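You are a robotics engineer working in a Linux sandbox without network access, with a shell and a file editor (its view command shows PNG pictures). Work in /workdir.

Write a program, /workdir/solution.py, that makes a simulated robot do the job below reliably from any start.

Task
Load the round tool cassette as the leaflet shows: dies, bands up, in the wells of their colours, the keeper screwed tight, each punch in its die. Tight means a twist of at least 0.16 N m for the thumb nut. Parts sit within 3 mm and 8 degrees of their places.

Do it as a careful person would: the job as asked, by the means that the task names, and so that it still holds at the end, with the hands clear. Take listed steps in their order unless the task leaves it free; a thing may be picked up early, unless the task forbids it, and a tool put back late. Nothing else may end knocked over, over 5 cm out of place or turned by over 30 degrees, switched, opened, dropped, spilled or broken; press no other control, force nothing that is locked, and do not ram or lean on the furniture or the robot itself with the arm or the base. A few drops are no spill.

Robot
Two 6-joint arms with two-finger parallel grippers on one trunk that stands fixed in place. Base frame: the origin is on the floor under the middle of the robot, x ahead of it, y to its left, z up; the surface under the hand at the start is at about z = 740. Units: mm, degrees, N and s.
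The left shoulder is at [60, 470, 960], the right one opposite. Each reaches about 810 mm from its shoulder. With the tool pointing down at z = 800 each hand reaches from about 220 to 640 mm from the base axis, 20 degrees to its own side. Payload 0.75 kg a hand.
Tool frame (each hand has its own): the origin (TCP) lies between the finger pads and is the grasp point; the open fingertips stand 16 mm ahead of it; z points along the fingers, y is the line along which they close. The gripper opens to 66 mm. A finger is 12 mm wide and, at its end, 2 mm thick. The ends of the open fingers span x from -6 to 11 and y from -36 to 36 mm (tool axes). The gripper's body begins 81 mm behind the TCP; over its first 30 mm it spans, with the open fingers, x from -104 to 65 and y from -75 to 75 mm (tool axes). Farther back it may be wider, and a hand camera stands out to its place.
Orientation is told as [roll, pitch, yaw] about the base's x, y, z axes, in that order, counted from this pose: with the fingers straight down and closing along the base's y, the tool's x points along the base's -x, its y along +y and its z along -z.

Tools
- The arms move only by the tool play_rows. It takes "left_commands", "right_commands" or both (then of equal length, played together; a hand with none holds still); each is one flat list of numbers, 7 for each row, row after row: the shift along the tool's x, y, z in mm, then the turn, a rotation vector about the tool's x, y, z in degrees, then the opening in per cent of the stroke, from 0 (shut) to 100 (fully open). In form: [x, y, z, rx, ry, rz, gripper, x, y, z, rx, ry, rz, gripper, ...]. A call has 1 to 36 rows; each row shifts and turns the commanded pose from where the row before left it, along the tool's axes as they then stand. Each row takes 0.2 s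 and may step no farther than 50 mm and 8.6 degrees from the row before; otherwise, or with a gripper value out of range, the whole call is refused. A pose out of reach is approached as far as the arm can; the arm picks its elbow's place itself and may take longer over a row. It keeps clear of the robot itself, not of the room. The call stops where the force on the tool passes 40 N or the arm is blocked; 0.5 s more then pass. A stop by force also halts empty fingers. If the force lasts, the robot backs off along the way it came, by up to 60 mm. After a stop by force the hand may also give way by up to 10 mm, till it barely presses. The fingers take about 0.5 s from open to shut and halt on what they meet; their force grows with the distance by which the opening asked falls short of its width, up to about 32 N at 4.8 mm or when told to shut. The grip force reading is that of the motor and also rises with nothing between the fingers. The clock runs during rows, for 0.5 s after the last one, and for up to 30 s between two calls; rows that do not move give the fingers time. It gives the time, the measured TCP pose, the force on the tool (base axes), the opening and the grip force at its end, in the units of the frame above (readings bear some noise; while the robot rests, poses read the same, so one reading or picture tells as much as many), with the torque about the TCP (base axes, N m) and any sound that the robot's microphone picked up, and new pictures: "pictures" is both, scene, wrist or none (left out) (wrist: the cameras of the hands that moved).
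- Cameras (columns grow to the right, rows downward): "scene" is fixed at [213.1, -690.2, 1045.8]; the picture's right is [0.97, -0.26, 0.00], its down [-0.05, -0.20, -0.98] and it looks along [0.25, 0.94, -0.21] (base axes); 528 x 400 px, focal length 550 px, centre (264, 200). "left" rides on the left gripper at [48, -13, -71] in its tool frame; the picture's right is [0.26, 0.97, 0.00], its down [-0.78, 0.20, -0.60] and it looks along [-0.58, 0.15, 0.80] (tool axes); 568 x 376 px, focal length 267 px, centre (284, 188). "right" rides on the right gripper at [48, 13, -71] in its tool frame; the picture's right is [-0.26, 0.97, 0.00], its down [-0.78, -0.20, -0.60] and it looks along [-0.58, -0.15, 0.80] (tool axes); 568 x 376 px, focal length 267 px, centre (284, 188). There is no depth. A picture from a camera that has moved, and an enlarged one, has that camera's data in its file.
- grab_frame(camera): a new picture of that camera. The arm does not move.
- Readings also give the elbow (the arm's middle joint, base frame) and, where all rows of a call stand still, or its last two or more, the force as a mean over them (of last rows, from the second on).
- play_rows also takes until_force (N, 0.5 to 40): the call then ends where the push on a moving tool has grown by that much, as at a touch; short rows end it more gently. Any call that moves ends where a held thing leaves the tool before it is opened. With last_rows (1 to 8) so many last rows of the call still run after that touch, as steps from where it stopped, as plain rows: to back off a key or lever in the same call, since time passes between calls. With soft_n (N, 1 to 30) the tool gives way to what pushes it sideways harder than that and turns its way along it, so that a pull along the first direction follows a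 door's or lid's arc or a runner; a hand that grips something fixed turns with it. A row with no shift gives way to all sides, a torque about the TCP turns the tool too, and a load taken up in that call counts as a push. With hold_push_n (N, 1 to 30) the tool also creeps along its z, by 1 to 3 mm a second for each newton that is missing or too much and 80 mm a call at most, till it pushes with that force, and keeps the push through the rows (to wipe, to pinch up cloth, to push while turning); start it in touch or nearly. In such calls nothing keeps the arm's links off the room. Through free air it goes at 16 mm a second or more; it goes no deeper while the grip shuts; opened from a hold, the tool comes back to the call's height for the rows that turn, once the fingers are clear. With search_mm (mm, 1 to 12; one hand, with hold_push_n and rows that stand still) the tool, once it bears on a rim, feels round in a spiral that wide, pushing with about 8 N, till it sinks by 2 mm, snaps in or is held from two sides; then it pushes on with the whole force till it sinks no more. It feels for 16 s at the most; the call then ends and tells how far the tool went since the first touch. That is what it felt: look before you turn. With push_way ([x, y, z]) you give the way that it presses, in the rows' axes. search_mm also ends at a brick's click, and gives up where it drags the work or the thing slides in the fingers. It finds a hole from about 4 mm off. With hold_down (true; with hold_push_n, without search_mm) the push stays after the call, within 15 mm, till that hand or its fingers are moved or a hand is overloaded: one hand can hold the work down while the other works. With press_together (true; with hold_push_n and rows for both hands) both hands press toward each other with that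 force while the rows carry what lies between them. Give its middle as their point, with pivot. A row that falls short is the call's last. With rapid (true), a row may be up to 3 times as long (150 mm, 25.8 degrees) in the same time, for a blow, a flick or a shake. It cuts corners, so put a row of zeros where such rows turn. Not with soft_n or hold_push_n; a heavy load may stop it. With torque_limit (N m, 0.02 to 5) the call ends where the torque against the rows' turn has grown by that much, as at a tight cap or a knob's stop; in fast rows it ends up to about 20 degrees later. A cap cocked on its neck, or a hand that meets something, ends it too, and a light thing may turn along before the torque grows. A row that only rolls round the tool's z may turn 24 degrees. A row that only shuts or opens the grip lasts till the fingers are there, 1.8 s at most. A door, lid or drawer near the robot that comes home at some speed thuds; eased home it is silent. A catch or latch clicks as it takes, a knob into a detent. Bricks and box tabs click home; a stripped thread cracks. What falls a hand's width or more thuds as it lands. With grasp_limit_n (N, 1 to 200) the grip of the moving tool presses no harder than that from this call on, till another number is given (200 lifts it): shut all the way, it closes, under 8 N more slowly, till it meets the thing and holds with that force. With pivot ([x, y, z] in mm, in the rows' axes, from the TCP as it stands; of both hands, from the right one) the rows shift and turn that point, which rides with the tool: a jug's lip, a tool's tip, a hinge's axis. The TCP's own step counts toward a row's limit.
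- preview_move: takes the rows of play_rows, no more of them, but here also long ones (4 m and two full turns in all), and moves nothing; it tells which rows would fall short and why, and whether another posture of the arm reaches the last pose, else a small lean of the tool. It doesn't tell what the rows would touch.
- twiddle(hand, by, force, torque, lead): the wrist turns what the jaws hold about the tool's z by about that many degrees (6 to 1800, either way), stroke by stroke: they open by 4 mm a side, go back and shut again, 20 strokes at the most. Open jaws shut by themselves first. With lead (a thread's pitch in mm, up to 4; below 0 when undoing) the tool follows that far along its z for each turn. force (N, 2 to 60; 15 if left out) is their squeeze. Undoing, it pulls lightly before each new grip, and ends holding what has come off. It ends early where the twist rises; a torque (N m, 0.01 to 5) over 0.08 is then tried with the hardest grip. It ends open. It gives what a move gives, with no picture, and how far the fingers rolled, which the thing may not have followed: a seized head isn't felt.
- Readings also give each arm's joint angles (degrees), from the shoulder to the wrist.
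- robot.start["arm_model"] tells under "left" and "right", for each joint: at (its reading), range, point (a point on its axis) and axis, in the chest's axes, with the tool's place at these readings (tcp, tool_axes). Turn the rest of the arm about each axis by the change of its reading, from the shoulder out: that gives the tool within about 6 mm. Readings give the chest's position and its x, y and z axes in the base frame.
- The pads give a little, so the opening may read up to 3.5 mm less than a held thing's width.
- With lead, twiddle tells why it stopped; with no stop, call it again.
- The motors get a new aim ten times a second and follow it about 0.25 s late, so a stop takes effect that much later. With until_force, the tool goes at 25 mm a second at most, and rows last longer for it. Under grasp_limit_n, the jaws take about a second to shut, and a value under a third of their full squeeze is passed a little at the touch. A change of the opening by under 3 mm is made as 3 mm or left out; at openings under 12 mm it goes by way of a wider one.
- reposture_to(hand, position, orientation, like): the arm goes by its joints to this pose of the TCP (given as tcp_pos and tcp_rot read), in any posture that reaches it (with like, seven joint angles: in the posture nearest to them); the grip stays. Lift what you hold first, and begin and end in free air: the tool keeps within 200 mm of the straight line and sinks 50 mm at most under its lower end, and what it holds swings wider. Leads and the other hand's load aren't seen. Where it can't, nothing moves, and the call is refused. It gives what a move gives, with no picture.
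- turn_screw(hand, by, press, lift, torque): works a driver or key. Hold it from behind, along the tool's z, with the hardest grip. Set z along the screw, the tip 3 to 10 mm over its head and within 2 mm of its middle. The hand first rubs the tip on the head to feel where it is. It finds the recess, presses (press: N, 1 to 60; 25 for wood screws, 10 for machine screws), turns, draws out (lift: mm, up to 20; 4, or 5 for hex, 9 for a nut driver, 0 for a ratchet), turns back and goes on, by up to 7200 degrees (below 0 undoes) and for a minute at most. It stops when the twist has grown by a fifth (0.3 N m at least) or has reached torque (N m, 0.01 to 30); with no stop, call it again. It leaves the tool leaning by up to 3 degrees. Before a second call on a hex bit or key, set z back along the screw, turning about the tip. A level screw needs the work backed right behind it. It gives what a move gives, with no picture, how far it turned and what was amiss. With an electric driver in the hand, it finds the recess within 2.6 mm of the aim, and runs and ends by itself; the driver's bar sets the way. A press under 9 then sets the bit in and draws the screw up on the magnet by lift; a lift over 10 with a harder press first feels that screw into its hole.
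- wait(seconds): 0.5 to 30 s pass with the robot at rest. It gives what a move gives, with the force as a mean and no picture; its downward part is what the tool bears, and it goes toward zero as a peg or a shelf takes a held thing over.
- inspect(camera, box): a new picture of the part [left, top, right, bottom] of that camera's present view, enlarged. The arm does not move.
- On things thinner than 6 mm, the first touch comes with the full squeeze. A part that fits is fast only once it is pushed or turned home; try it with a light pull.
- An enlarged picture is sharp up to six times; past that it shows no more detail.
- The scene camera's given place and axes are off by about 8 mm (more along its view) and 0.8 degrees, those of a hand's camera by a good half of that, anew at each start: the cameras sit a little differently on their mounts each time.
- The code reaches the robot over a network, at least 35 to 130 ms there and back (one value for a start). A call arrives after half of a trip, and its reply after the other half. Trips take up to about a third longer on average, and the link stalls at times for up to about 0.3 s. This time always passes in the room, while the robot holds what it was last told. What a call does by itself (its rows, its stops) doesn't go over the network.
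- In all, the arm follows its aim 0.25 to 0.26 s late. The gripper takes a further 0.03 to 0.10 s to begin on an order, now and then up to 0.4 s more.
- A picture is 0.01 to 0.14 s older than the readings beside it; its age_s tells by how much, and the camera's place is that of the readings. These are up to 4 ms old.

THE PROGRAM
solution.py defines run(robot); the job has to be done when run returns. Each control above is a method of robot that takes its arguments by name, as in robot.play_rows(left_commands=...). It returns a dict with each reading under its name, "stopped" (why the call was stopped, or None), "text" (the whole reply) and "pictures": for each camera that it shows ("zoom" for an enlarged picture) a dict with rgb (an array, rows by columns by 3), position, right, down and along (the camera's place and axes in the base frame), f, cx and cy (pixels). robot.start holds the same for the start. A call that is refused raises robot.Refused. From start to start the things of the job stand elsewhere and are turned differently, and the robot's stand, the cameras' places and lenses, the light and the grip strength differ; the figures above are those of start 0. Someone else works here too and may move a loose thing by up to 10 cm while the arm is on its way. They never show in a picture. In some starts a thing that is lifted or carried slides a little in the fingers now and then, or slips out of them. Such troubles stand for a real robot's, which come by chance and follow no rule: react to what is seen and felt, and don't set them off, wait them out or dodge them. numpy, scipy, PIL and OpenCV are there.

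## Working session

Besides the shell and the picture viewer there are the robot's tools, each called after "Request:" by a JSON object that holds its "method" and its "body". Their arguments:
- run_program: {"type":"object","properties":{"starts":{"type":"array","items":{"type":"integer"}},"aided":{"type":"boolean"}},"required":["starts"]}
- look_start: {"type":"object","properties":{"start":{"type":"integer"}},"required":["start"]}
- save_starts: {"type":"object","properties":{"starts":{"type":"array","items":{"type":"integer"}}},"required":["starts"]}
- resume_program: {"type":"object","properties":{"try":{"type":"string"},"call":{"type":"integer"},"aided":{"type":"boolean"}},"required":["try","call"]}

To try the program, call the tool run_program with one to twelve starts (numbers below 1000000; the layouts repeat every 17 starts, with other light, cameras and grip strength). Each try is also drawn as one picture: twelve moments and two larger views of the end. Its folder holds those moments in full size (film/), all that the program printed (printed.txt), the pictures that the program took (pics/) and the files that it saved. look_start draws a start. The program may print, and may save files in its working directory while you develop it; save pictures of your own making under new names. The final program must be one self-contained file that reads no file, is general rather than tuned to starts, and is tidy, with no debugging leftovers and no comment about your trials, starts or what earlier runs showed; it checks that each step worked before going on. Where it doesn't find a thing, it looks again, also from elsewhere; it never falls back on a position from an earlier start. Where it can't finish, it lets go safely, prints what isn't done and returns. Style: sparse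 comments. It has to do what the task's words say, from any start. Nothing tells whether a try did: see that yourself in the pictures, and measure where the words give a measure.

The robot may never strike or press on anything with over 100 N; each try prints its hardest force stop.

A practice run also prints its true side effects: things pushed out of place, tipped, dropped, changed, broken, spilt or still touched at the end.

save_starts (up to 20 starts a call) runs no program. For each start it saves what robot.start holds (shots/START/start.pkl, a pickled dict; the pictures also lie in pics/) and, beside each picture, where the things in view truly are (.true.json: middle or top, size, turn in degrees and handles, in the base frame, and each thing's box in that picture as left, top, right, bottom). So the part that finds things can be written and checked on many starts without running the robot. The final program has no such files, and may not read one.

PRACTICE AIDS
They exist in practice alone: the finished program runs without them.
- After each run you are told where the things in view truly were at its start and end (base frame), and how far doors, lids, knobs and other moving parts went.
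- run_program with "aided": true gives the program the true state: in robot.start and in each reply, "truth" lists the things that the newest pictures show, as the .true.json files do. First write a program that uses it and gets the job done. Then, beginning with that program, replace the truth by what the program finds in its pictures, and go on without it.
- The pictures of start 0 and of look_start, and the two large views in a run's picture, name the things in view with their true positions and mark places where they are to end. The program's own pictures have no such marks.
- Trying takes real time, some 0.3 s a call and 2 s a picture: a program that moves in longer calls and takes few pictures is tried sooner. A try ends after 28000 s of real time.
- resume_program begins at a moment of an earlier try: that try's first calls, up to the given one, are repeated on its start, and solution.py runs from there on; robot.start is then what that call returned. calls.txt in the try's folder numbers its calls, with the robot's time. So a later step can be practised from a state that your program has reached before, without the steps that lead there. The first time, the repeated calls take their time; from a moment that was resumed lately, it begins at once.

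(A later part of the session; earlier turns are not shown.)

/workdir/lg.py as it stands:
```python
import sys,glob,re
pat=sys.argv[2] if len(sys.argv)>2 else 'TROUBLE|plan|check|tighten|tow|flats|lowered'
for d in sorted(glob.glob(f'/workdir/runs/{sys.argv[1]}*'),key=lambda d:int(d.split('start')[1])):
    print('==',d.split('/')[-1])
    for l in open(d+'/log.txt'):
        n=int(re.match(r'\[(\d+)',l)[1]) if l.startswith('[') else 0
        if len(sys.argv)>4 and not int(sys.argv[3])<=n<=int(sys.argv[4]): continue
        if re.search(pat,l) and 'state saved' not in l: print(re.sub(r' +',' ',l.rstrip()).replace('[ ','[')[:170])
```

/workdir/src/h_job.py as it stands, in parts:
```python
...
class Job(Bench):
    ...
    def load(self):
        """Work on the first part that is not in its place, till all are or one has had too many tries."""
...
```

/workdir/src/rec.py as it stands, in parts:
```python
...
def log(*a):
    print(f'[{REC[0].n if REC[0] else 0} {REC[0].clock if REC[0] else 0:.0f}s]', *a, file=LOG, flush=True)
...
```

```bash
cd /workdir && python3 lg.py 038_start1000 'hover|lowered|at grip|camera' 0 300 | cut -c1-150 | head -80; cat > t42.py <<'EOF'
import pickle,glob,sys,numpy as np
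np.set_printoptions(precision=2,suppress=True,linewidth=200)
for run in sorted(glob.glob(f'runs/{sys.argv[1]}*'),key=lambda d:int(d.split('start')[1])):
    f=sorted(glob.glob(run+'/state_*.pkl'))[-1]; d=pickle.load(open(f,'rb'))
    L=open(run+'/log.txt').read().split('\n')
    print(run[5:],'L',d['arms'][0]['play'][:,1],'R',d['arms'][1]['play'][:,1],'hover',sum(' hover ' in l for l in L),'lowered',sum(' lowered ' in l for l in L))
EOF
python3 t42.py 038; python3 t42.py 033
```

```text
== 038_start1000
[0 0s] camera left 0.87 [-0.84 5.66 4.22 -0.08 -0.03 -0.04]
[2 1s] camera left 0.86 [-0.86 5.69 4.19 -0.09 -0.01 -0.08]
[2 1s] camera right 0.86 [4.22 1.46 -3.89 0.13 -0.07 -0.18]
[4 3s] camera right 0.82 [4.33 1.4 -3.8 0.07 -0.14 -0.17]
[90 102s] at grip [-0.03 -0.22 0.13]
[100 112s] hover [-0.82 0.64 -2.77] [0.29 0.07 0.33]
[102 114s] hover [-0.64 -0.72 0.13] [-0.11 -0.09 0.03]
[104 116s] hover [2.16 2.15 -1.66] [0.1 0.14 0.02]
[106 119s] hover [-0.71 0.55 -1.87] [0.28 0.06 -0.37]
[107 121s] lowered 4.0 [1.63 -2.81 11.43] [-2.6, 2.8, 10.9]
[108 125s] lowered 4.0 [1.07 -2.99 11.16] [11.4, -16.8, -1.6]
[109 129s] lowered 4.0 [1.32 -3.76 11.03] [13.4, -17.4, -2.0]
[118 138s] hover [0.19 1.47 -1.05] [0.22 0.07 -0.06]
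[120 140s] hover [-0.12 -0.62 -1.63] [0.03 0.12 0.15]
[121 142s] lowered 4.0 [-0.4 -1.24 5.11] [0.8, 0.4, 4.1]
[122 143s] lowered -0.5 [-0.74 -1.06 1.69] [-11.3, 14.7, 5.6]
[131 154s] at grip [1.49 0.89 0.11]
[142 165s] hover [0.61 -0.26 -1.42] [-0.14 0.03 0.2 ]
[143 167s] lowered 4.0 [-0.1 -0.92 4.28] [-1.5, -1.3, 3.2]
[144 168s] lowered -0.5 [0.3 -1.14 3.17] [-2.6, 1.6, 8.2]
[153 180s] at grip [1.28 0.08 -1.46]
[163 193s] hover [1.06 1.98 -0.72] [0.24 0.33 0.38]
[165 196s] hover [-1.08 0.02 0.21] [-0.31 0.02 -0.12]
[167 198s] hover [-1.53 0.13 -1.91] [-0.06 0.14 0.02]
[169 201s] hover [-1.13 0.32 -0.73] [0.31 0.26 0.08]
[170 202s] lowered 4.0 [0.76 2.62 12.25] [-13.1, 10.4, 10.9]
[171 207s] lowered 4.0 [1.19 3.06 12.36] [20.1, -13.6, -4.4]
[172 211s] lowered 4.0 [0.6 2.47 12.24] [15.4, -10.5, -6.3]
[181 220s] hover [0.03 -0.09 -3.14] [0.18 0.17 0.07]
[183 222s] hover [0.18 -0.45 -1.01] [-0.14 0.12 0.24]
[184 224s] lowered 4.0 [2.02 3.22 12.06] [-17.1, 10.9, 10.2]
[185 228s] lowered 4.0 [2.4 3.75 12.05] [20.2, -12.6, -3.8]
[186 232s] lowered 4.0 [2.24 4.88 12.32] [13.5, -9.5, -3.3]
[195 242s] hover [1.57 1.74 -1.72] [0.17 0.01 0.46]
[197 244s] hover [-0.13 -0.6 -1.94] [0.08 -0.24 0.14]
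[198 246s] lowered 4.0 [1.47 2.21 12.26] [2.3, 2.5, 11.2]
[199 250s] lowered 4.0 [2.12 3.1 12.26] [11.6, -7.6, -2.0]
[200 254s] lowered 4.0 [2.11 4.13 12.16] [17.9, -10.9, -6.0]
[209 263s] hover [0.61 1.54 -0.87] [-0.11 0.1 0.08]
[211 266s] hover [0.32 -0.13 2.49] [0.13 -0.22 0.14]
[212 267s] lowered 4.0 [0.9 2.14 12.23] [-15.1, 10.6, 10.5]
[213 271s] lowered 4.0 [0.16 4.65 12.23] [19.9, -11.9, -4.6]
[214 276s] lowered 4.0 [-0.17 4.98 12.33] [16.1, -11.1, -6.3]
[229 302s] at grip [0.78 -1.42 -0.37]
[240 314s] hover [-0.35 -1.18 1.45] [-0.03 0.13 0.31]
[242 316s] hover [0.09 -1.62 0.45] [-0.13 0.13 -0.09]
[244 318s] hover [-0.72 0.8 -2.05] [0.17 0.33 0.22]
[246 321s] hover [-0.86 -0.57 -1.38] [-0.03 -0.18 -0.07]
[247 323s] lowered 4.0 [1.29 -1.86 10.74] [3.4, -3.2, 12.1]
[248 327s] lowered 4.0 [1.1 -2.61 10.33] [16.8, -17.7, -3.4]
[249 331s] lowered 4.0 [-1.17 -2.66 9.85] [13.9, -16.8, -3.6]
[258 340s] hover [0.86 0.3 -0.41] [-0.23 -0.18 0.29]
[260 342s] hover [-0.2 0.86 -1.39] [-0.03 0.22 -0.03]
[262 344s] hover [-0.59 0.86 0.91] [0.17 0.12 -0.04]
[264 347s] hover [-1.48 0.24 -1.3 ] [0.37 0.12 -0.23]
[265 348s] lowered 4.0 [1.86 -0.93 11.47] [-10.3, 10.2, 10.3]
[266 353s] lowered 4.0 [0.44 -1.29 11.55] [15.7, -15.6, -4.3]
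[267 357s] lowered 4.0 [-1.68 -1.99 3.89] [17.2, -19.0, -8.2]
[268 358s] lowered -0.5 [-1.54 -2.02 3.78] [-10.4, 7.8, 9.3]
[277 370s] at grip [0.13 1.43 -0.36]
[285 381s] hover [-0.37 0.62 0.67] [-0.11 -0.03 0.04]
[287 384s] hover [0.92 -0.18 0.68] [-0.11 -0.03 0.04]
[289 386s] hover [-0.41 -0.46 -2.43] [0.22 0.26 -0.13]
[290 388s] lowered 6.0 [-2.33 -1.89 13.82] [-9.5, 10.2, 9.3]
[291 392s] lowered 6.0 [-3.73 -2.18 13.72] [13.9, -13.5, -3.5]
[292 396s] lowered 6.0 [-2.46 -2.31 13.92] [14.5, -14.1, -4.5]
[299 405s] hover [0.62 -0.76 -0.16] [-0.01 0.15 0.01]
038_start10 L [0.09 1.12 0.39 0.08 0.23 0.15] R [0.16 1.26 0.24 0.13 0.25 0.14] hover 29 lowered 15
038_start104 L [0.12 1.18 0.34 0.12 0.21 0.12] R [0.13 1.18 0.49 0.12 0.17 0.07] hover 38 lowered 15
038_start208 L [0.1  1.15 0.4  0.13 0.21 0.12] R [0.12 1.11 0.55 0.17 0.25 0.14] hover 26 lowered 15
038_start300 L [0.11 1.16 0.31 0.12 0.25 0.13] R [0.11 1.19 0.34 0.19 0.2  0.08] hover 32 lowered 21
038_start302 L [0.1  1.31 0.32 0.09 0.18 0.1 ] R [0.09 1.15 0.44 0.13 0.29 0.08] hover 28 lowered 16
038_start304 L [0.12 1.23 0.31 0.1  0.19 0.16] R [0.12 1.32 0.32 0.07 0.12 0.09] hover 30 lowered 24
038_start306 L [0.14 1.21 0.36 0.09 0.25 0.06] R [0.12 1.38 0.3  0.11 0.18 0.12] hover 18 lowered 15
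038_start311 L [0.12 1.08 0.32 0.11 0.18 0.17] R [0.14 1.3  0.34 0.15 0.18 0.16] hover 6 lowered 7
038_start315 L [0.11 1.27 0.42 0.15 0.3  0.18] R [0.1  1.23 0.35 0.1  0.2  0.16] hover 30 lowered 19
038_start321 L [0.12 1.2  0.37 0.14 0.23 0.2 ] R [0.08 1.19 0.53 0.08 0.18 0.1 ] hover 9 lowered 12
038_start1000 L [0.1  1.35 0.36 0.11 0.16 0.12] R [0.08 1.13 0.3  0.21 0.18 0.12] hover 81 lowered 45
038_start1011 L [0.13 1.33 0.37 0.11 0.14 0.16] R [0.12 1.26 0.48 0.12 0.2  0.15] hover 31 lowered 15
033_start200 L [0.09 1.36 0.36 0.1  0.13 0.11] R [0.1  1.28 0.42 0.13 0.25 0.09] hover 32 lowered 20
033_start201 L [0.11 1.36 0.38 0.1  0.18 0.13] R [0.08 1.24 0.34 0.19 0.22 0.2 ] hover 22 lowered 15
033_start202 L [0.11 1.24 0.39 0.16 0.27 0.15] R [0.12 1.18 0.37 0.15 0.21 0.11] hover 35 lowered 26
033_start203 L [0.1  1.1  0.29 0.11 0.21 0.11] R [0.07 1.09 0.4  0.17 0.3  0.06] hover 16 lowered 16
033_start204 L [0.12 1.22 0.27 0.09 0.22 0.08] R [0.13 1.35 0.36 0.09 0.19 0.08] hover 22 lowered 15
033_start205 L [0.12 1.06 0.5  0.11 0.23 0.15] R [0.18 1.26 0.29 0.12 0.35 0.14] hover 25 lowered 20
033_start206 L [0.14 1.14 0.34 0.09 0.2  0.17] R [0.08 1.11 0.34 0.21 0.15 0.15] hover 22 lowered 15
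033_start207 L [0.11 1.16 0.34 0.09 0.22 0.15] R [0.15 1.35 0.3  0.19 0.17 0.14] hover 24 lowered 16
033_start208 L [0.11 1.13 0.4  0.1  0.23 0.16] R [0.07 1.14 0.5  0.14 0.23 0.1 ] hover 30 lowered 16
033_start209 L [0.14 1.24 0.36 0.13 0.21 0.13] R [0.11 1.4  0.43 0.14 0.14 0.18] hover 39 lowered 26
033_start210 L [0.16 1.21 0.36 0.12 0.2  0.1 ] R [0.11 1.32 0.25 0.21 0.12 0.16] hover 28 lowered 19
033_start211 L [0.15 1.19 0.4  0.14 0.26 0.12] R [0.08 1.31 0.33 0.12 0.2  0.08] hover 21 lowered 16
```

```bash
cd /workdir && python3 lg.py 038_start321 'plan|held|TROUBLE|TRUTH keeper|lowered|hover|travel|fit' 176 215 | cut -c1-190 | head -30;  python3 lg.py 038_start1000 'TROUBLE|TRUTH blue p|confirm blue p|distinct blue p|rummage|travel' 643 910 | cut -c1-190 | head -70
```

```text
== 038_start321
[177 211s] fit base 0 0.72 miss [-0.1 0.18 -0.13 -0.23 0.42 0.17] surprise 2.0
[177 211s] plan keeper right cost 0.5 lean 5 yaw 8 open 48.0 rest None
[177 211s] travel left [270. 440. 1090.] level 87 room 3.0 rows 16
[178 217s] travel right [383.89 -253.81 848.07] level 88 room 70.2 rows 11
[180 220s] fit keeper 0 0.78 miss [-4.21 -3.77 2.36 0.07 -0.02 -0.1 ] surprise 2.8
[182 222s] fit keeper 0 0.69 miss [0.17 -0.57 0.94 0. -0.27 0.01] surprise 2.5
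[189 230s] held keeper 0.69 [0.15 -2.84 -0.61 -0.13 -0.31 0.33] gap 25.2
[189 230s] TRUTH keeper [380.0, -255.0, 787.0] 128.0 1 | believed held 0 [0. 0. 8.5] 0
[189 230s] TROUBLE there is no way to set the keeper down
[192 234s] held keeper 0.69 [0.01 -0.01 0.02 -0.03 0.03 -0.1 ] gap 25.2
[192 234s] TRUTH keeper [378.0, -256.0, 854.0] 127.0 1 | believed held 0 [0. 0. 8.5] 0
[192 234s] TROUBLE there is no way to set the keeper down
[194 236s] held keeper 0.7 [0.01 0. 0.01 -0.01 -0.01 -0.01] gap 25.2
[194 236s] TRUTH keeper [378.0, -256.0, 855.0] 128.0 0 | believed held 0 [0. 0. 8.5] 0
[194 236s] TROUBLE there is no way to set the keeper down
[196 237s] held keeper 0.7 [-0.01 0.01 0.02 -0.1 0.04 -0.02] gap 25.2
[196 237s] TRUTH keeper [379.0, -255.0, 856.0] 128.0 0 | believed held 0 [0. 0. 8.5] 0
[196 237s] TROUBLE there is no way to set the keeper down
[198 239s] held keeper 0.7 [0.01 -0. -0.01 0.09 -0.02 0.01] gap 25.2
[198 239s] TRUTH keeper [379.0, -255.0, 857.0] 128.0 0 | believed held 0 [0. 0. 8.5] 0
[198 239s] TROUBLE there is no way to set the keeper down
[200 241s] held keeper 0.7 [-0. -0.01 0. -0.01 0. -0.02] gap 25.2
[200 241s] TRUTH keeper [379.0, -255.0, 857.0] 128.0 0 | believed held 0 [0. 0. 8.5] 0
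[200 241s] TROUBLE there is no way to set the keeper down
[202 243s] held keeper 0.69 [-0. 0.03 0.01 -0.05 0.03 -0.01] gap 25.2
[202 243s] TRUTH keeper [379.0, -254.0, 858.0] 128.0 0 | believed held 0 [0. 0. 8.5] 0
[202 243s] TROUBLE there is no way to set the keeper down
[204 245s] held keeper 0.7 [-0. -0.02 -0. 0.05 -0.01 -0.01] gap 25.2
[204 245s] TRUTH keeper [380.0, -254.0, 858.0] 128.0 0 | believed held 0 [0. 0. 8.5] 0
== 038_start1000
[643 884s] travel left [250. 220. 950.] level 89 room 50.0 rows 7
[645 887s] travel left [380. 220. 950.] level 88 room 48.7 rows 6
[647 890s] travel left [470. 220. 950.] level 89 room 121.3 rows 5
[649 892s] travel left [270. 440. 1090.] level 89 room 128.2 rows 11
[650 895s] travel right [470. -130. 950.] level 89 room 130.1 rows 13
[653 899s] confirm blue punch [(0.2, 0)] [655.01 -159.26 740. 0. ]
[653 899s] travel right [380. -130. 950.] level 90 room 124.0 rows 4
[656 901s] confirm blue punch [(0.18, 0), (0.31, 90), (0.34, 90), (0.21, 180)] [487.06 -145.55 740. 156. ]
[657 901s] confirm blue punch [(0.21, 0)] [653.81 -160.08 740. 0. ]
[657 901s] travel right [250. -130. 950.] level 88 room 50.0 rows 6
[660 904s] confirm blue punch [(0.6, 90), (0.46, 90), (0.13, 180)] [485.57 -148.07 740. 156. ]
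[660 904s] travel right [270. -440. 1090.] level 87 room 51.6 rows 11
[661 908s] travel left [286.67 330. 950. ] level 88 room 76.2 rows 7
[663 911s] travel left [343.33 330. 950. ] level 0 room 75.2 rows 4
[665 913s] travel left [470. 330. 950.] level 89 room 99.4 rows 5
[667 915s] travel left [270. 440. 1090.] level 90 room 128.6 rows 9
[668 918s] travel right [470. -240. 950.] level 89 room 139.0 rows 11
[671 921s] confirm blue punch [(0.21, 0)] [654.3 -172.27 740. 0. ]
[671 921s] travel right [343.33 -240. 950. ] level 90 room 99.0 rows 5
[674 923s] confirm blue punch [(0.22, 0), (0.66, 90), (0.66, 90), (0.14, 180)] [485.26 -146.93 740. 156. ]
[674 923s] travel right [286.67 -240. 950. ] level 0 room 76.2 rows 4
[676 926s] travel right [270. -440. 1090.] level 87 room 76.9 rows 9
[677 929s] travel left [286.67 110. 950. ] level 88 room 76.2 rows 12
[679 932s] travel left [343.33 110. 950. ] level 0 room 69.7 rows 4
[681 934s] travel left [470. 110. 950.] level 89 room 100.3 rows 5
[683 936s] travel left [270. 440. 1090.] level 90 room 137.3 rows 13
[684 940s] travel right [470. -20. 950.] level 89 room 140.6 rows 16
[686 944s] travel right [343.33 -20. 950. ] level 90 room 98.6 rows 5
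[689 947s] confirm blue punch [(0.17, 0), (0.51, 90), (0.35, 90), (0.2, 180)] [486.91 -145.93 740. 156. ]
[689 947s] travel right [286.67 -20. 950. ] level 0 room 76.2 rows 4
[692 949s] confirm blue punch [(0.16, 0), (0.53, 90), (0.35, 90), (0.25, 180)] [486.36 -149. 740. 156. ]
[692 949s] travel right [270. -440. 1090.] level 87 room 74.1 rows 15
[693 954s] travel left [250. 220. 950.] level 88 room 50.0 rows 9
[695 957s] travel left [380. 220. 950.] level 88 room 46.1 rows 6
[697 959s] travel left [470. 220. 950.] level 89 room 123.5 rows 5
[699 961s] travel left [270. 440. 1090.] level 89 room 129.3 rows 11
[700 965s] travel right [470. -130. 950.] level 89 room 130.1 rows 13
[703 968s] confirm blue punch [(0.19, 0)] [655.19 -158.55 740. 0. ]
[703 968s] travel right [380. -130. 950.] level 89 room 124.0 rows 4
[706 970s] confirm blue punch [(0.2, 0), (0.35, 90), (0.43, 90), (0.22, 180)] [486.72 -145.31 740. 156. ]
[707 970s] confirm blue punch [(0.19, 0)] [652.64 -160.01 740. 0. ]
[707 970s] travel right [250. -130. 950.] level 88 room 50.0 rows 6
[710 974s] confirm blue punch [(0.6, 90), (0.44, 90), (0.16, 180)] [484.86 -148.67 740. 156. ]
[710 974s] travel right [270. -440. 1090.] level 87 room 49.4 rows 11
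[711 977s] travel left [286.67 330. 950. ] level 88 room 76.2 rows 7
[713 980s] travel left [343.33 330. 950. ] level 0 room 75.7 rows 4
[715 982s] travel left [470. 330. 950.] level 89 room 101.0 rows 5
[717 984s] travel left [270. 440. 1090.] level 90 room 128.7 rows 9
[718 987s] travel right [470. -240. 950.] level 89 room 140.5 rows 11
[721 990s] confirm blue punch [(0.22, 0)] [655.85 -171.25 740. 0. ]
[721 990s] travel right [343.33 -240. 950. ] level 90 room 98.8 rows 5
[724 992s] confirm blue punch [(0.22, 0), (0.63, 90), (0.63, 90), (0.12, 180)] [480.62 -157.66 740. 144. ]
[724 992s] travel right [286.67 -240. 950. ] level 0 room 76.2 rows 4
[726 994s] travel right [270. -440. 1090.] level 87 room 76.9 rows 9
[727 997s] travel left [286.67 110. 950. ] level 88 room 76.2 rows 12
[729 1001s] travel left [343.33 110. 950. ] level 0 room 70.0 rows 4
[731 1003s] travel left [470. 110. 950.] level 89 room 99.9 rows 5
[733 1005s] travel left [270. 440. 1090.] level 90 room 139.3 rows 13
[734 1009s] travel right [470. -20. 950.] level 89 room 140.6 rows 16
[736 1013s] travel right [343.33 -20. 950. ] level 90 room 98.5 rows 5
[739 1015s] confirm blue punch [(0.16, 0), (0.53, 90), (0.37, 90), (0.2, 180)] [486.72 -146.73 740. 156. ]
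[739 1015s] travel right [286.67 -20. 950. ] level 0 room 76.2 rows 4
[742 1018s] confirm blue punch [(0.17, 0), (0.51, 90), (0.35, 90), (0.28, 180)] [486.69 -148.79 740. 156. ]
[742 1018s] TRUTH blue punch [457.0, -135.0, 749.0] -117.0 90 | believed lost 90 [0. 0. 31.] 0
[742 1018s] travel right [270. -440. 1090.] level 87 room 76.8 rows 15
[743 1022s] travel left [250. 220. 950.] level 88 room 50.0 rows 9
[745 1025s] travel left [380. 220. 950.] level 88 room 46.4 rows 6
[747 1027s] travel left [470. 220. 950.] level 89 room 125.4 rows 5
[749 1029s] travel left [270. 440. 1090.] level 89 room 129.3 rows 11
```

```bash
cd /workdir && wc -l src/*.py && cat src/h_job.py
```

```text
   90 src/a_geom.py
  289 src/b_arm.py
  313 src/c_vision.py
  132 src/d_parts.py
  116 src/e_world.py
  200 src/f_bench.py
  192 src/g_find.py
  172 src/g_plan.py
  411 src/h_job.py
   54 src/rec.py
 1969 total
# ---------------------------------------------------------------- the job

# twists as the wrist reads them: the most for a free nut, the least for a tight one, and one that is plenty
FREE, TIGHT, PLENTY = 0.13, 0.16, 0.31
# where the nut's foot is held for a stroke of the wrist
STROKE_GRIP = np.array([0.5, 0.0, 16.0])


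class Job(Bench):
    """Loads the cassette, one part after the other."""

    def __init__(self, robot):
        super().__init__(robot)
        self.planner, self.finder = Planner(self), Finder(self)
        self.twists, self.tight = [], False

    def undone(self):
        return [part for part in self.loading if part.state != 'seated' or (part is self.nut and not self.tight)]

    def lookout(self, arm, T, target, rise):
        """A pose over T from which the hand's camera has the target well in view."""
        T = above(T, rise)
        back = max(apply(inv(T), target)[0] - 5, 0) / max(math.hypot(T[0, 0], T[1, 0]), 0.5)
        T = shifted(T, min(back, 70) * unit(T[:3, 0] * (1, 1, 0)))
        inward = unit((arm.chain.shoulder - T[:3, 3]) * (1, 1, 0))
        return next((U for U in (shifted(T, k * inward) for k in range(0, 60, 10)) if arm.reaches(U)), T)

    def see(self, arm, part, slack=5.0):
        """Look at the part, or at the base that it sits in; it is lost if it isn't there."""
        if part.state == 'askew':
            if norm((part.middle - self.base.middle)[:2]) < self.base.radius:
                self.observe(arm, self.base, 15.0)
            return self.check(arm.look(part.middle, part.size + 18), part)
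        part = self.base if part.state == 'seated' else part
        view = self.observe(arm, part, slack) or self.observe(arm, part, 25.0)
        if not view:
            part.lose(part.middle)
            raise Blocked(f'the {part.name} is not where it was')
        return view

    def approach(self, arm, part, T, opening):
        """Go and look at the part from over the grip T. False if it stands so far off that T won't do."""
        arm.opening, before = opening, self.where(part)
        self.travel(arm, self.lookout(arm, T, apply(before, part.height / 2 * EZ), 85))
        self.see(arm, part)
        moved = untwist(inv(before) @ self.where(part))
        return norm(moved[:3]) < 8 and norm(moved[3:6 if part.period else 5]) < 8

    def shut(self, arm, part, span):
        opening, arm.span = arm.opening, span
        arm.fingers(0.0)
        if abs(arm.gap + 0.7 - span) > 3.0:
            arm.fingers(opening)
            raise Blocked(f'the fingers did not close on the {part.name}')

    def grip(self, arm, part, axes, height):
        """Come down and shut the fingers on the part, this far along its axis."""
        first, at = self.where(part), height * EZ
        by_ends = abs(axes[:, 1] @ first[:3, 2]) > 0.7

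        def goal():
            place = self.where(part)
            R = swing(first[:3, 2], place[:3, 2]) @ axes
            return pose(R, apply(place, at) - R @ part.pad)

        top = max(block[6] for block in part.blocks(first))
        arm.line(above(goal(), top - apply(first, at)[2] + 18))
        self.see(arm, part, 3.0)
        if by_ends:
            arm.line(shifted(goal(), (part.radius + 9) * EZ), 8)
            arm.settle(shifted(goal(), (part.radius + 9) * EZ), PAD, 0.8)
        arm.line(goal(), 12)
        log('at grip', apply(goal(), PAD) - apply(arm.tool(), PAD))
        arm.settle(goal(), PAD, 1.0 if part is self.nut else 1.5, 3)
        self.shut(arm, part, part.height if by_ends else part.width)
        grasp = inv(arm.tool()) @ self.where(part)
        square = swing(grasp[:3, 2], unit(grasp[:3, 2] * (EY if by_ends else 1 - EY))) @ grasp[:3, :3]
        arm.load, arm.grasp = part, pose(square, apply(grasp, at) * (1, 0, 1) - square @ at)

    def rise(self, arm, straight, to):
        arm.corner(shifted(arm.tool(), straight * EZ), to, 13)

    def pick(self, part):
        """Take the part. Gives the hand, and where to rest the part if it can't go straight to its seat."""
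        for _ in range(3):
            self.wall = max([LEAFLET] + [apply(p.T, p.skin())[:, 0].max() + 5 for p in (self.base, part)])
            arm, T, opening, rest = self.planner.pick(part)
            axis, height = part.T[:3, 2], apply(inv(part.T) @ T, part.pad)[2]
            if self.approach(arm, part, T, opening) or self.placed(part):
                break
        if self.placed(part):
            return arm, None
        self.planner.missed.append((arm, T))
        self.grip(arm, part, swing(axis, part.T[:3, 2]) @ T[:3, :3], height)
        self.planner.missed.clear()
        sunk = 0 if part.state == 'loose' else part.mouth_z - part.seat_z + 5
        part.state = 'held'
        self.rise(arm, sunk + 15, above(arm.tool(), sunk + 45))
        self.weigh_up(arm)
        return arm, rest

    def slipping(self, arm):
        """Whether the held part has slid so far that the pads barely have it."""
        pad = apply(inv(arm.grasp), arm.load.pad)
        return pad[2] > arm.load.height + 0.5 or norm(pad[:2]) > 6

    def release(self, arm, spare):
        arm.relax()
        place, arm.load = arm.tool() @ arm.grasp, None
        arm.fingers(arm.span + spare)
        return place

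    def withdraw(self, arm, part, target):
        self.rise(arm, part.height - part.hold + 14, self.lookout(arm, arm.tool(), target, 55))

    def set_down(self, arm, rests):
        """Stand or lay the held part on the table, in the first of these ways that will do."""
        part = arm.load
        for rest in rests + self.planner.anyhow(arm):
            places = [rest @ pose(rot(EZ * a)) for a in range(0, 360, 10)]
            n = self.planner.put(arm, shifted(places, 3 * EZ))
            if n is not None:
                break
        else:
            raise Blocked(f'there is no way to set the {part.name} down')
        goal = lambda: places[n] @ inv(arm.grasp)
        self.travel(arm, above(goal(), 45))
        self.weigh_up(arm)
        arm.line(shifted(goal(), 8 * EZ), 12)
        arm.line(shifted(goal(), -4 * EZ), 4, learn=False)
        log('down', untwist(inv(places[n]) @ arm.tool() @ arm.grasp))
        place, pitch = self.release(arm, 16), pitch_of(rest)
        part.put(place[:3, 3], bearing(place[:3, 2 if pitch == 90 else 0]), pitch, 5.0, 4.0)
        self.withdraw(arm, part, part.middle)
        self.see(arm, part)

    def turns(self, part):
        """The turns about its axis at which the part fits its seat."""
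        if part is self.punches['yellow']:
            return self.dies['yellow'].turn + np.arange(0, 360, 60)
        return np.arange(0, 360, part.period or 10)

    def hover(self, arm, T):
        """Come down to T, again if the held part's foot ends up to one side."""
        foot = arm.grasp[:3, 3]
        for again in range(4):
            if again:
                arm.line(shifted(T, 14 * EZ), 14, rest=0)
            arm.line(T, 8)
            miss = apply(T, foot) - apply(arm.tool(), foot)
            log('hover', miss, rotvec(T[:3, :3] @ arm.tool()[:3, :3].T))
            if norm(miss[:2]) < 0.7 + 0.15 * again and abs(miss[2]) < 2.5:
                break

    def lower(self, arm, seat, height, slack):
        """Lower the held part to `height` over its seat, stirring it where it catches. True if it got there."""
        part = arm.load
        goal = lambda aside=0, turn=0: shifted(seat @ pose(rot(EZ * turn)) @ inv(arm.grasp), aside + height * EZ)
        left = lambda: apply(inv(seat) @ arm.tool(), arm.grasp[:3, 3])
        arm.line(goal(), 4.5, learn=False)
        for radius in (1.2, 2.4, None):
            log('lowered', height, left(), arm.reply[arm.side + '_force'])
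            if left()[2] < height + slack or radius is None:
                return left()[2] < height + slack
            turn = 2.5 * radius * (part is self.keeper or part is self.punches['yellow'])
            ring = [goal(radius * heading(a), turn * math.sin(math.radians(1.5 * a))) for a in range(0, 720, 45)]
            arm.follow([arm.joints(T) for T in ring + [goal()]], learn=False)

    def look_past(self, arm, T):
        """The held keeper hides the base, so see the base from one side of the pose T."""
        for side in (1, -1):
            aside = shifted(T, side * 95 * unit(T[:3, 1] * (1, 1, 0)))
            if arm.reaches(aside):
                self.travel(arm, aside)
                if self.observe(arm, self.base):
                    return
        self.base.lose(self.base.middle)
        raise Blocked('the base is not where it was')

    def insert(self, arm):
        """Bring the held part into its seat. False if it does not go in as it is held."""
        part = arm.load
        depth, clear = part.mouth_z - part.seat_z, self.summit() - part.seat_z
        seat = lambda turn=None: self.base.T @ self.seat(part, turn)
        goal = lambda height: shifted(seat() @ inv(arm.grasp), height * EZ)
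        best_of = lambda turns: self.planner.put(arm, [shifted(seat(turn), (part.drop + 1.5) * EZ) for turn in turns])
        for again in range(4):
            if part is self.punches['yellow']:
                self.find_flats(arm)
            turns, before = self.turns(part), self.base.T
            n = best_of(turns)
            if n is None or self.slipping(arm):
                return False
            part.turn = turns[n]
            over = self.lookout(arm, goal(0), apply(seat(), depth * EZ), clear + 22)
            if part is self.keeper:
                self.look_past(arm, over)
                self.travel(arm, goal(clear + 14))
            else:
                self.travel(arm, over)
                self.see(arm, self.base)
            self.weigh_up(arm)
            if norm((self.base.T - before)[:3, 3]) > 15 or best_of([part.turn]) is None or self.slipping(arm):
                continue
            if part is not self.keeper:
                arm.corner(goal(clear + 15), goal(depth + 15))
                self.observe(arm, self.base)
                self.weigh_up(arm)
            self.hover(arm, goal(depth + 3))
            if part is self.nut:
                down = self.lower(arm, seat(), depth - 7, 9.0)
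                if down and norm((arm.tool() @ arm.grasp - seat())[:2, 3]) < 1.8 + 0.4 * again:
                    return True
            elif self.lower(arm, seat(), depth - 8, 4.5) and self.lower(arm, seat(), part.drop - 5, 10 - part.drop / 2):
                return True
            arm.line(shifted(arm.tool(), (clear + 10) * EZ), 13)
            self.weigh_up(arm)
        return False

    def let_go(self, arm):
        """Leave the held part in its seat, and see how it sits."""
        part = arm.load
        self.release(arm, 9)
        part.state, part.pitch = 'seated', 0
        self.withdraw(arm, part, apply(self.where(part), part.height / 2 * EZ))
        self.check(self.see(arm, self.base), part)

    def tighten(self, arm):
        """Turn on in small steps till the twist is plenty or the pads slip in the hardest grip. Gives the twist."""
        twists = []
        while len(twists) < 11 and arm.gap > self.nut.width - 2:
            arm.roll(arm.chain.inverse(arm.aim)[5] + 2.5)
            twists.append(arm.twist())
            if sum(twists[-3:]) / 3 >= PLENTY:
                log('tighten', np.array(twists), 'plenty', arm.q[5], arm.gap, arm.reply[arm.side + '_finger_force'])
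                return sum(twists[-3:]) / 3
        log('tighten', np.array(twists), sum(twists[-6:]) / 6, arm.q[5], arm.gap, arm.reply[arm.side + '_finger_force'])
        return sum(twists[-6:]) / 6

    def stroke(self, arm):
        """Turn the nut as far as the wrist goes, slowly when it is nearly down. Gives the twist if it is tight."""
        near = self.nut.askew[2, 3] - self.base.T[2, 3] < self.nut.seat_z + 1.8
        step = 4.6 if near else 9.2
        while arm.q[5] < 145 and arm.gap > self.nut.width - 2:
            free = arm.roll(min(arm.chain.inverse(arm.aim)[5] + 34.9 * step, 160), step, torque_limit=0.11)
            log('stroke', near, round(arm.q[5]), free, round(arm.twist(), 2), untwist(inv(self.nut.askew) @ arm.tool() @ arm.grasp)[:3], arm.gap)
            if arm.q[5] < 148 and (not free or (near and arm.twist() > TIGHT)):
                felt = self.tighten(arm)
                if felt >= TIGHT:
                    return felt
        return 0.0

    def regrip(self, arm, angle):
        """Roll back to this angle with open fingers and take the nut anew, in line with the wrist."""
        nut = self.nut
        arm.relax()
        arm.fingers(nut.width + 14)
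        arm.roll(angle)
        if not self.weigh_up(arm):
            raise Blocked('the nut is not seen on the stud')
        nut.askew = arm.tool() @ arm.grasp
        axes = swing(arm.tool()[:3, 2], -EZ) @ arm.tool()[:3, :3]
        miss = arm.grasp[:3, 3] - STROKE_GRIP
        log('regrip', miss, untwist(inv(self.base.T @ self.seat(nut)) @ nut.askew), rotvec(axes @ arm.tool()[:3, :3].T))
        if norm(miss[:2]) > 1.3 or abs(miss[2]) > 2.5:
            self.hover(arm, pose(axes, nut.askew[:3, 3] - axes @ STROKE_GRIP))
        self.shut(arm, nut, nut.width)
        arm.grasp = inv(arm.tool()) @ nut.askew
        if nut.askew[2, 3] - self.base.T[2, 3] > STUD_TOP - 2.7:
            arm.line(shifted(arm.tool(), -5 * EZ), 4.5, learn=False)

    def screw(self, arm):
        """Run the held nut down with strokes of the wrist. The sooner the pads slip, the more grips it is tightened in."""
        nut, fresh = self.nut, self.nut.state == 'held'
        nut.state, nut.askew = 'askew', arm.tool() @ arm.grasp
        self.twists = [] if fresh else self.twists
        self.belief.loosen(self.base.name, [4, 4, 0, 6])
        for n in range(20):
            felt = self.tighten(arm) if self.twists else self.stroke(arm)
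            self.twists = self.twists + [felt] if felt >= FREE else []
            if fresh and not n and norm((arm.tool() @ arm.grasp - nut.askew)[:2, 3]) > 5.5:
                arm.roll(-160)
                nut.state = 'held'
                raise Blocked('the nut has slid off the stud')
            self.tight = max(self.twists, default=0) >= max(PLENTY - 0.012 * (len(self.twists) - 1), TIGHT)
            if self.tight:
                print(f'The wrist reads a twist of {max(self.twists):.2f} N m at the nut.')
                break
            self.regrip(arm, -160 + 50 * (len(self.twists) % 4))
            tell(self, nut, self.base)
        self.let_go(arm)

    def placed(self, part):
        """Whether the part is in its seat or, if it is the nut, on its stud."""
        if part is not self.nut or part.state != 'askew':
            return part.state == 'seated'
        off = untwist(inv(self.base.T @ self.seat(part)) @ part.askew)
        return norm(off[:2]) < 4.5 and off[2] < 9.0 and norm(off[3:5]) < 15

    def hold(self, part, slant):
        """Grip a part that sits on the base."""
        arm, T = self.planner.hold(part, slant)
        if not self.approach(arm, part, T, part.width + 12):
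            raise Blocked(f'the {part.name} has moved')
        self.grip(arm, part, T[:3, :3], part.hold)
        return arm

    def tow(self, shift):
        """Draw the base over the mat by the keeper's hub."""
        arm = self.hold(self.keeper, 50)
        start = arm.tool()
        for _ in range(4):
            left = shift - (arm.tool() - start)[:3, 3] * (1, 1, 0)
            log('tow', shift, left, arm.tool()[:3, 3] - start[:3, 3], arm.reply[arm.side + '_force'])
            if norm(left) < 4:
                break
            arm.send([shifted(arm.aim, left * k) for k in np.linspace(0.1, 1, 10)])
        moved = (arm.tool() - start)[:3, 3]
        self.belief.x[self.belief.slots[self.base.name][:2]] += moved[:2]
        self.belief.loosen(self.base.name, [3, 3, 0, 5])
        self.let_go(arm)

    def advance(self, part):
        """Bring the part one step nearer to its place."""
        arm = next((arm for arm in self.arms if arm.load), None)
        if arm and arm.load is part and self.insert(arm):
            (self.screw if part is self.nut else self.let_go)(arm)
        elif arm:
            self.set_down(arm, self.planner.places(arm.load))
        elif part is self.nut and self.planner.berth() is not None:
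            self.tow(self.planner.berth())
        elif self.placed(part):
            self.screw(self.hold(part, 0))
        else:
            arm, rest = self.pick(part)
            if rest is not None:
                self.set_down(arm, [rest] + self.planner.places(part))

    def recover(self):
        """After a mishap: see what the hands still hold, and bring them clear."""
        reply = self.robot.wait(seconds=1.0)
        for arm in self.arms:
            arm.note(reply)
            self.belief.loosen(arm.side, 0.1 * arm.ERRORS)
            part = arm.load
            if part and part.state != 'held':
                self.release(arm, 9)
            elif part and arm.gap < arm.span - 6:
                arm.load = None
                part.lose(apply(arm.tool(), arm.grasp[:3, 3]))
            if arm.tool()[2, 3] < TABLE + 130:
                self.rise(arm, 35, self.lookout(arm, arm.tool(), arm.tool()[:3, 3], 70))
            if arm.load:
                self.weigh_up(arm)

    def attempt(self, step, *args):
        """Do a step; if it fails, say why and get clear. True if it went through."""
        for _ in range(3):
            try:
                step(*args)
                return step != self.recover
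            except (Blocked, self.robot.Refused) as trouble:
                print(trouble)
                log('TROUBLE', trouble)
                step, args = self.recover, ()
        return False

    def begin(self):
        for arm in self.arms:
            self.find_camera(arm, arm.own(View(self.robot.start['pictures'][arm.side], arm.gains)))
            arm.fingers(24)
            self.find_camera(arm, arm.look(apply(arm.tool(), 3 * EX), 36))
        self.finder.survey(self.parts)
        tell(self, *self.parts); save_state(self)

    def search(self, part):
        """Look for the part and the base. If that fails, another part may have been taken for it: look for all anew."""
        self.finder.survey([self.base, part])
        part.doubted = False
        if 'lost' in (part.state, self.base.state):
            others = [other for other in self.loading if other.state == 'loose']
            for other in others:
                other.lose(None)
            self.finder.survey([self.base, part, *others])

    def load(self):
        """Work on the first part that is not in its place, till all are or one has had too many tries."""
        tries, failures = dict.fromkeys(self.loading, 0), 0
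        while self.undone() and tries[self.undone()[0]] < 20:
            part = self.undone()[0]
            tries[part] += 1
            if 'lost' in (part.state, self.base.state):
                self.attempt(self.search, part)
                tries[part] += 7 * ('lost' in (part.state, self.base.state))
            else:
                failures = 0 if self.attempt(self.advance, part) else failures + 1
            if failures >= 3 and part.state in ('loose', 'askew'):
                part.lose(part.middle)
                part.doubted, failures = True, 0
            tell(self, part, self.base); save_state(self)

    def finish(self):
        for arm in self.arms:
            for _ in range(3):
                if arm.load:
                    self.attempt(self.set_down, arm, self.planner.places(arm.load))
        for arm in self.arms:
            self.attempt(self.park, arm)
        left = [part.name + ' (not found)' * (part.state == 'lost') for part in self.undone()]
        print('Not done: ' + ', '.join(left) if left else 'The cassette is loaded.')
```

```bash
cd /workdir && cat src/g_plan.py
```

```text
# ---------------------------------------------------------------- choosing grips

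# a grip is told by its slant against the part's axis and its yaw about that axis
SLANTS, YAWS = np.arange(-180, 180, 5), np.arange(-180, 180, 10)
GRIP_AXES = np.array([[hand_axes(yaw, slant) for yaw in YAWS] for slant in SLANTS])
# ways to take a part: the opening to spare, how much higher to grip, how far the fingers may graze, the penalty
TAKES = [(22, 0.0, 0.0, 0.0), (11, 0.0, 0.0, 1.0), (11, 3.5, 0.0, 4.0), (8, 3.5, 4.0, 30.0)]
UPRIGHT_REACH = 578.0


class Planner:
    """Finds the hand and grip that bring a part to its seat, by way of the table if need be."""

    def __init__(self, bench):
        self.bench, self.known, self.missed = bench, {}, []

    def strain(self, arm, poses, gap, blocks, rise):
        """How awkward it is to come down to each pose; infinite where it can't be done."""
        flat = poses.reshape(-1, 4, 4)
        cost = np.full(len(flat), np.inf)
        ok = (flat[:, 2, 2] < -0.45) & (flat[:, 2, 0] < 0.8) & (np.abs(flat[:, 2, 1]) < 0.3)
        ok[ok] = arm.reaches(flat[ok]) & arm.reaches(above(flat[ok], rise))
        if ok.any():
            T, skin = flat[ok], hand_skin(gap)
            lever = np.linalg.norm((skin - PAD)[:, ::2], axis=1) + 5
            way = np.array([T, shifted(T, 18 * EZ), above(T, 25), above(T, rise)])
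            room = (clearance(way, skin, blocks, self.bench.wall) / lever).min(axis=(0, 2))
            q, lean = arm.joints(T), np.degrees(np.arcsin(np.clip(-T[:, 2, 0], -1, 1)))
            terms = [lean / 28, np.minimum(lean, 0) / 25, T[:, 2, 1] / 0.1, np.maximum(48 - q[:, 2], 0) / 14, q[:, 3] / 55,
                     np.maximum(32 - q[:, 4], 0) / 10, q[:, 5] / 130, np.maximum(0.2 - room, 0) / 0.09]
            cost[ok] = np.where(room > 0.05, np.square(terms).sum(0), np.inf)
        return cost.reshape(poses.shape[:-2])

    def grips(self, part, T, height):
        """The tool's pose for each grip on the part at T, taken at this height along its axis."""
        poses = np.zeros(GRIP_AXES.shape[:2] + (4, 4))
        poses[..., :3, :3], poses[..., 3, 3] = GRIP_AXES, 1
        poses[..., :3, 3] = height * EZ - GRIP_AXES @ part.pad
        return T @ poses

    def seating(self, arm, part, height):
        """The strain of seating the part, for each grip."""
        bench = self.bench
        T = shifted(bench.base.T @ bench.seat(part, 0.0), part.drop * EZ)
        cost = 1.5 * self.strain(arm, self.grips(part, T, height), part.width + 9, bench.blocks(part), 60)
        if part is bench.nut:
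            cost[SLANTS != 0] = np.inf
        if part.period:
            cost = np.maximum(cost, np.maximum(np.roll(cost, 1, 1), np.roll(cost, -1, 1)) - 1)
        cost = np.min([np.roll(cost, k, 1) for k in range(0, 36, int(part.period or 10) // 10)], axis=0)
        return cost.max(1, keepdims=True) if part.kind == 'punch' else cost

    def spots(self, part):
        """Free places on the table, clear of its edge, that suit both hands, the best first."""
        x, y = np.meshgrid(np.arange(TABLE_EDGE + 60, 481, 15.0), np.arange(-150, 301, 15.0))
        points = np.c_[x.ravel(), y.ravel(), np.full(x.size, TABLE + 200)]
        blocks = [block[:6] + (2 * TABLE,) for block in self.bench.blocks(part)]
        free = np.minimum(clearance(np.eye(4), points, blocks, 1e4), points[:, 0] - TABLE_EDGE + 15) - part.radius
        far = [np.linalg.norm(points[:, :2] - arm.chain.shoulder[:2], axis=1) for arm in self.bench.arms]
        spots = []
        for weight in (1.0, 0.15, 0.0):
            cost = (np.maximum(far[0] - 530, 0) + weight * np.maximum(far[1] - 530, 0)) / 40 + np.maximum(85 - free, 0) / 15
            cost += np.linalg.norm(points[:, :2] - (340, 30), axis=1) / 400
            for spot in spots:
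                cost[np.linalg.norm(points[:, :2] - spot, axis=1) < 50] = np.inf
            spots.append(points[np.where(free > 22, cost, np.inf).argmin(), :2])
        return spots

    def places(self, part):
        """All poses in which the part could be set down, the upright ones first."""
        spots = self.spots(part)
        ways = [(spot, 0, 0) for spot in spots]
        ways += [(spot - part.height / 2 * heading(yaw)[:2], 90, yaw) for spot in spots for yaw in range(-180, 180, 30)]
        return [pose(rot(EZ * yaw), (*spot, TABLE)) @ part.rest(pitch) for spot, pitch, yaw in ways]

    def anyhow(self, arm):
        """Poses just over the table for the held part as it hangs from an upright hand."""
        poses = []
        for spot in self.spots(arm.load):
            tool = pose(hand_axes(bearing(spot - arm.chain.shoulder[:2]), 0), (*spot, TABLE))
            skin = np.vstack([hand_skin(arm.gap), apply(arm.grasp, arm.load.skin())])
            poses.append(shifted(tool @ arm.grasp, skin[:, 2].max() * EZ))
        return poses

    def resting(self, arm, part, n, height):
        """The least strain of each slant with the part in its n-th place on the table."""
        key = 'resting', arm.side, n, height
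            grips = self.grips(part, self.known['places'][n], height)
            self.known[key] = self.strain(arm, grips, part.width + 16, self.bench.blocks(part), 60).min(1, keepdims=True)

    def onward(self, arm, part, height, hops):
        """For each grip: the least strain still to come, and the number of the place to rest the part in, if any."""
        key = 'onward', arm.side, height, hops
            best = self.seating(arm, part, height) + 0 * YAWS
            choice = np.full(best.shape, -1)
            for n, T in enumerate(self.known['places'] if hops else ()):
                again = part.grip_height(T)
                after = min((self.resting(other, part, n, again) + self.onward(other, part, again, hops - 1)[0]).min()
                            for other in self.bench.arms)
                total = self.resting(arm, part, n, height) + part.relay_cost + after
                best, choice = np.minimum(best, total), np.where(total < best, n, choice)
            self.known[key] = best, choice

    def by_ends(self, arm, part, T):
        """The least strain in taking a part that lies on its side by its ends, and the tool's pose for it."""
        axes = [hand_axes(bearing(T[:3, 2]) + side, lean) for side in (90, -90) for lean in range(0, 61, 5)]
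        grips = np.array([pose(R, apply(T, part.height / 2 * EZ) - R @ part.pad) for R in axes])
        cost = self.strain(arm, grips, arm.STROKE, self.bench.blocks(part), 60)
        return cost.min(), grips[cost.argmin()]

    def pick(self, part):
        """The hand, its pose and opening for taking the part, and where to rest it (None: straight to its seat)."""
        place, options = self.bench.where(part), []
        places = self.places(part)[:15 if pitch_of(place) else 3]
        self.known = {'places': places}
        blocks = self.bench.blocks(part) if part.state == 'askew' else self.bench.blocks()
        for spare, higher, leeway, penalty in TAKES:
            if any(option[0] < penalty for option in options):
                break
            height = part.grip_height(place) + higher * round(place[2, 2])
            grips = self.grips(part, place, height)
            lower = [block[:5] + (block[5] - leeway, block[6] - leeway) for block in blocks]
            for arm in self.bench.arms:
                rest, choice = self.onward(arm, part, height, 2)
                total = self.strain(arm, shifted(grips, leeway / 2 * EZ), part.width + spare, lower, 60) + rest + penalty
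                for T in (T for other, T in self.missed if other is arm):
                    total += 15 * np.exp(-np.square((grips - T) / (0.6, 0.6, 0.6, 30)).sum((-2, -1)))
                best = np.unravel_index(total.argmin(), total.shape)
                options.append((total[best], arm, grips[best], part.width + spare, choice[best]))
        for arm in self.bench.arms if part.state == 'loose' and part.pitch == 90 else ():
            cost, T = self.by_ends(arm, part, place)
            options.append((cost + 60, arm, T, arm.STROKE, len(self.spots(part))))
        total, arm, T, opening, choice = min(options, key=lambda option: option[0])
        if not np.isfinite(total):
            raise Blocked(f'no hand can bring the {part.name} to its place')
        log('plan', part.name, arm.side, 'cost', round(total, 1), 'lean', round(math.degrees(math.asin(-T[2, 0]))), 'yaw', round(bearing(np.cross(T[:3, 1], EZ))), 'open', opening, 'rest', None if choice < 0 else (places[choice][:3, 3], pitch_of(places[choice])))
        return arm, T, opening, None if choice < 0 else places[choice]

    def hold(self, part, slant):
        """The hand and its pose for a grip, up to this slant, on a part that stays where it sits."""
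        grips = self.grips(part, self.bench.base.T @ self.bench.seat(part), part.hold)[np.abs(SLANTS) <= slant]
        costs = [self.strain(arm, grips, part.width + 12, self.bench.blocks(), 60) for arm in self.bench.arms]
        if not np.isfinite(np.min(costs)):
            raise Blocked(f'no hand can hold the {part.name} where it sits')
        side, *best = np.unravel_index(np.argmin(costs), np.shape(costs))
        return self.bench.arms[side], grips[tuple(best)]

    def berth(self):
        """How to shift the base so that a hand can stand upright over it; None if it may stay."""
        bench = self.bench
        at = bench.base.T[:3, 3]
        far = lambda p: min(norm((p - arm.chain.shoulder)[:2]) for arm in bench.arms)
        if far(at) < UPRIGHT_REACH:
            return None
        blocks = [b[:6] + (2 * TABLE,) for b in bench.blocks(bench.base, *bench.dies.values(), bench.keeper)]
        gaps = lambda d: clearance(np.eye(4), at + 99 * EZ + np.linspace(0, 1, 9)[:, None] * d, blocks, 1e4) - bench.base.radius
        shifts = [length * heading(a) for length in range(20, 131, 5) for a in range(0, 360, 10)]
        shifts = [d for d in shifts if far(at + d) < UPRIGHT_REACH - 8 and gaps(d).min() > min(gaps(d)[0] - 0.5, 6)]
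        if not shifts:
            raise Blocked('there is no room to bring the base nearer')
        return min(shifts, key=lambda d: norm(d) + 0.8 * far(at + d))

    def put(self, arm, places):
        """Of these poses for the held part, the number of the one that strains least; None if none will do."""
        cost = self.strain(arm, np.array(places) @ inv(arm.grasp), arm.span + 9, self.bench.blocks(), 45)
        return int(cost.argmin()) if np.isfinite(cost.min()) else None
```

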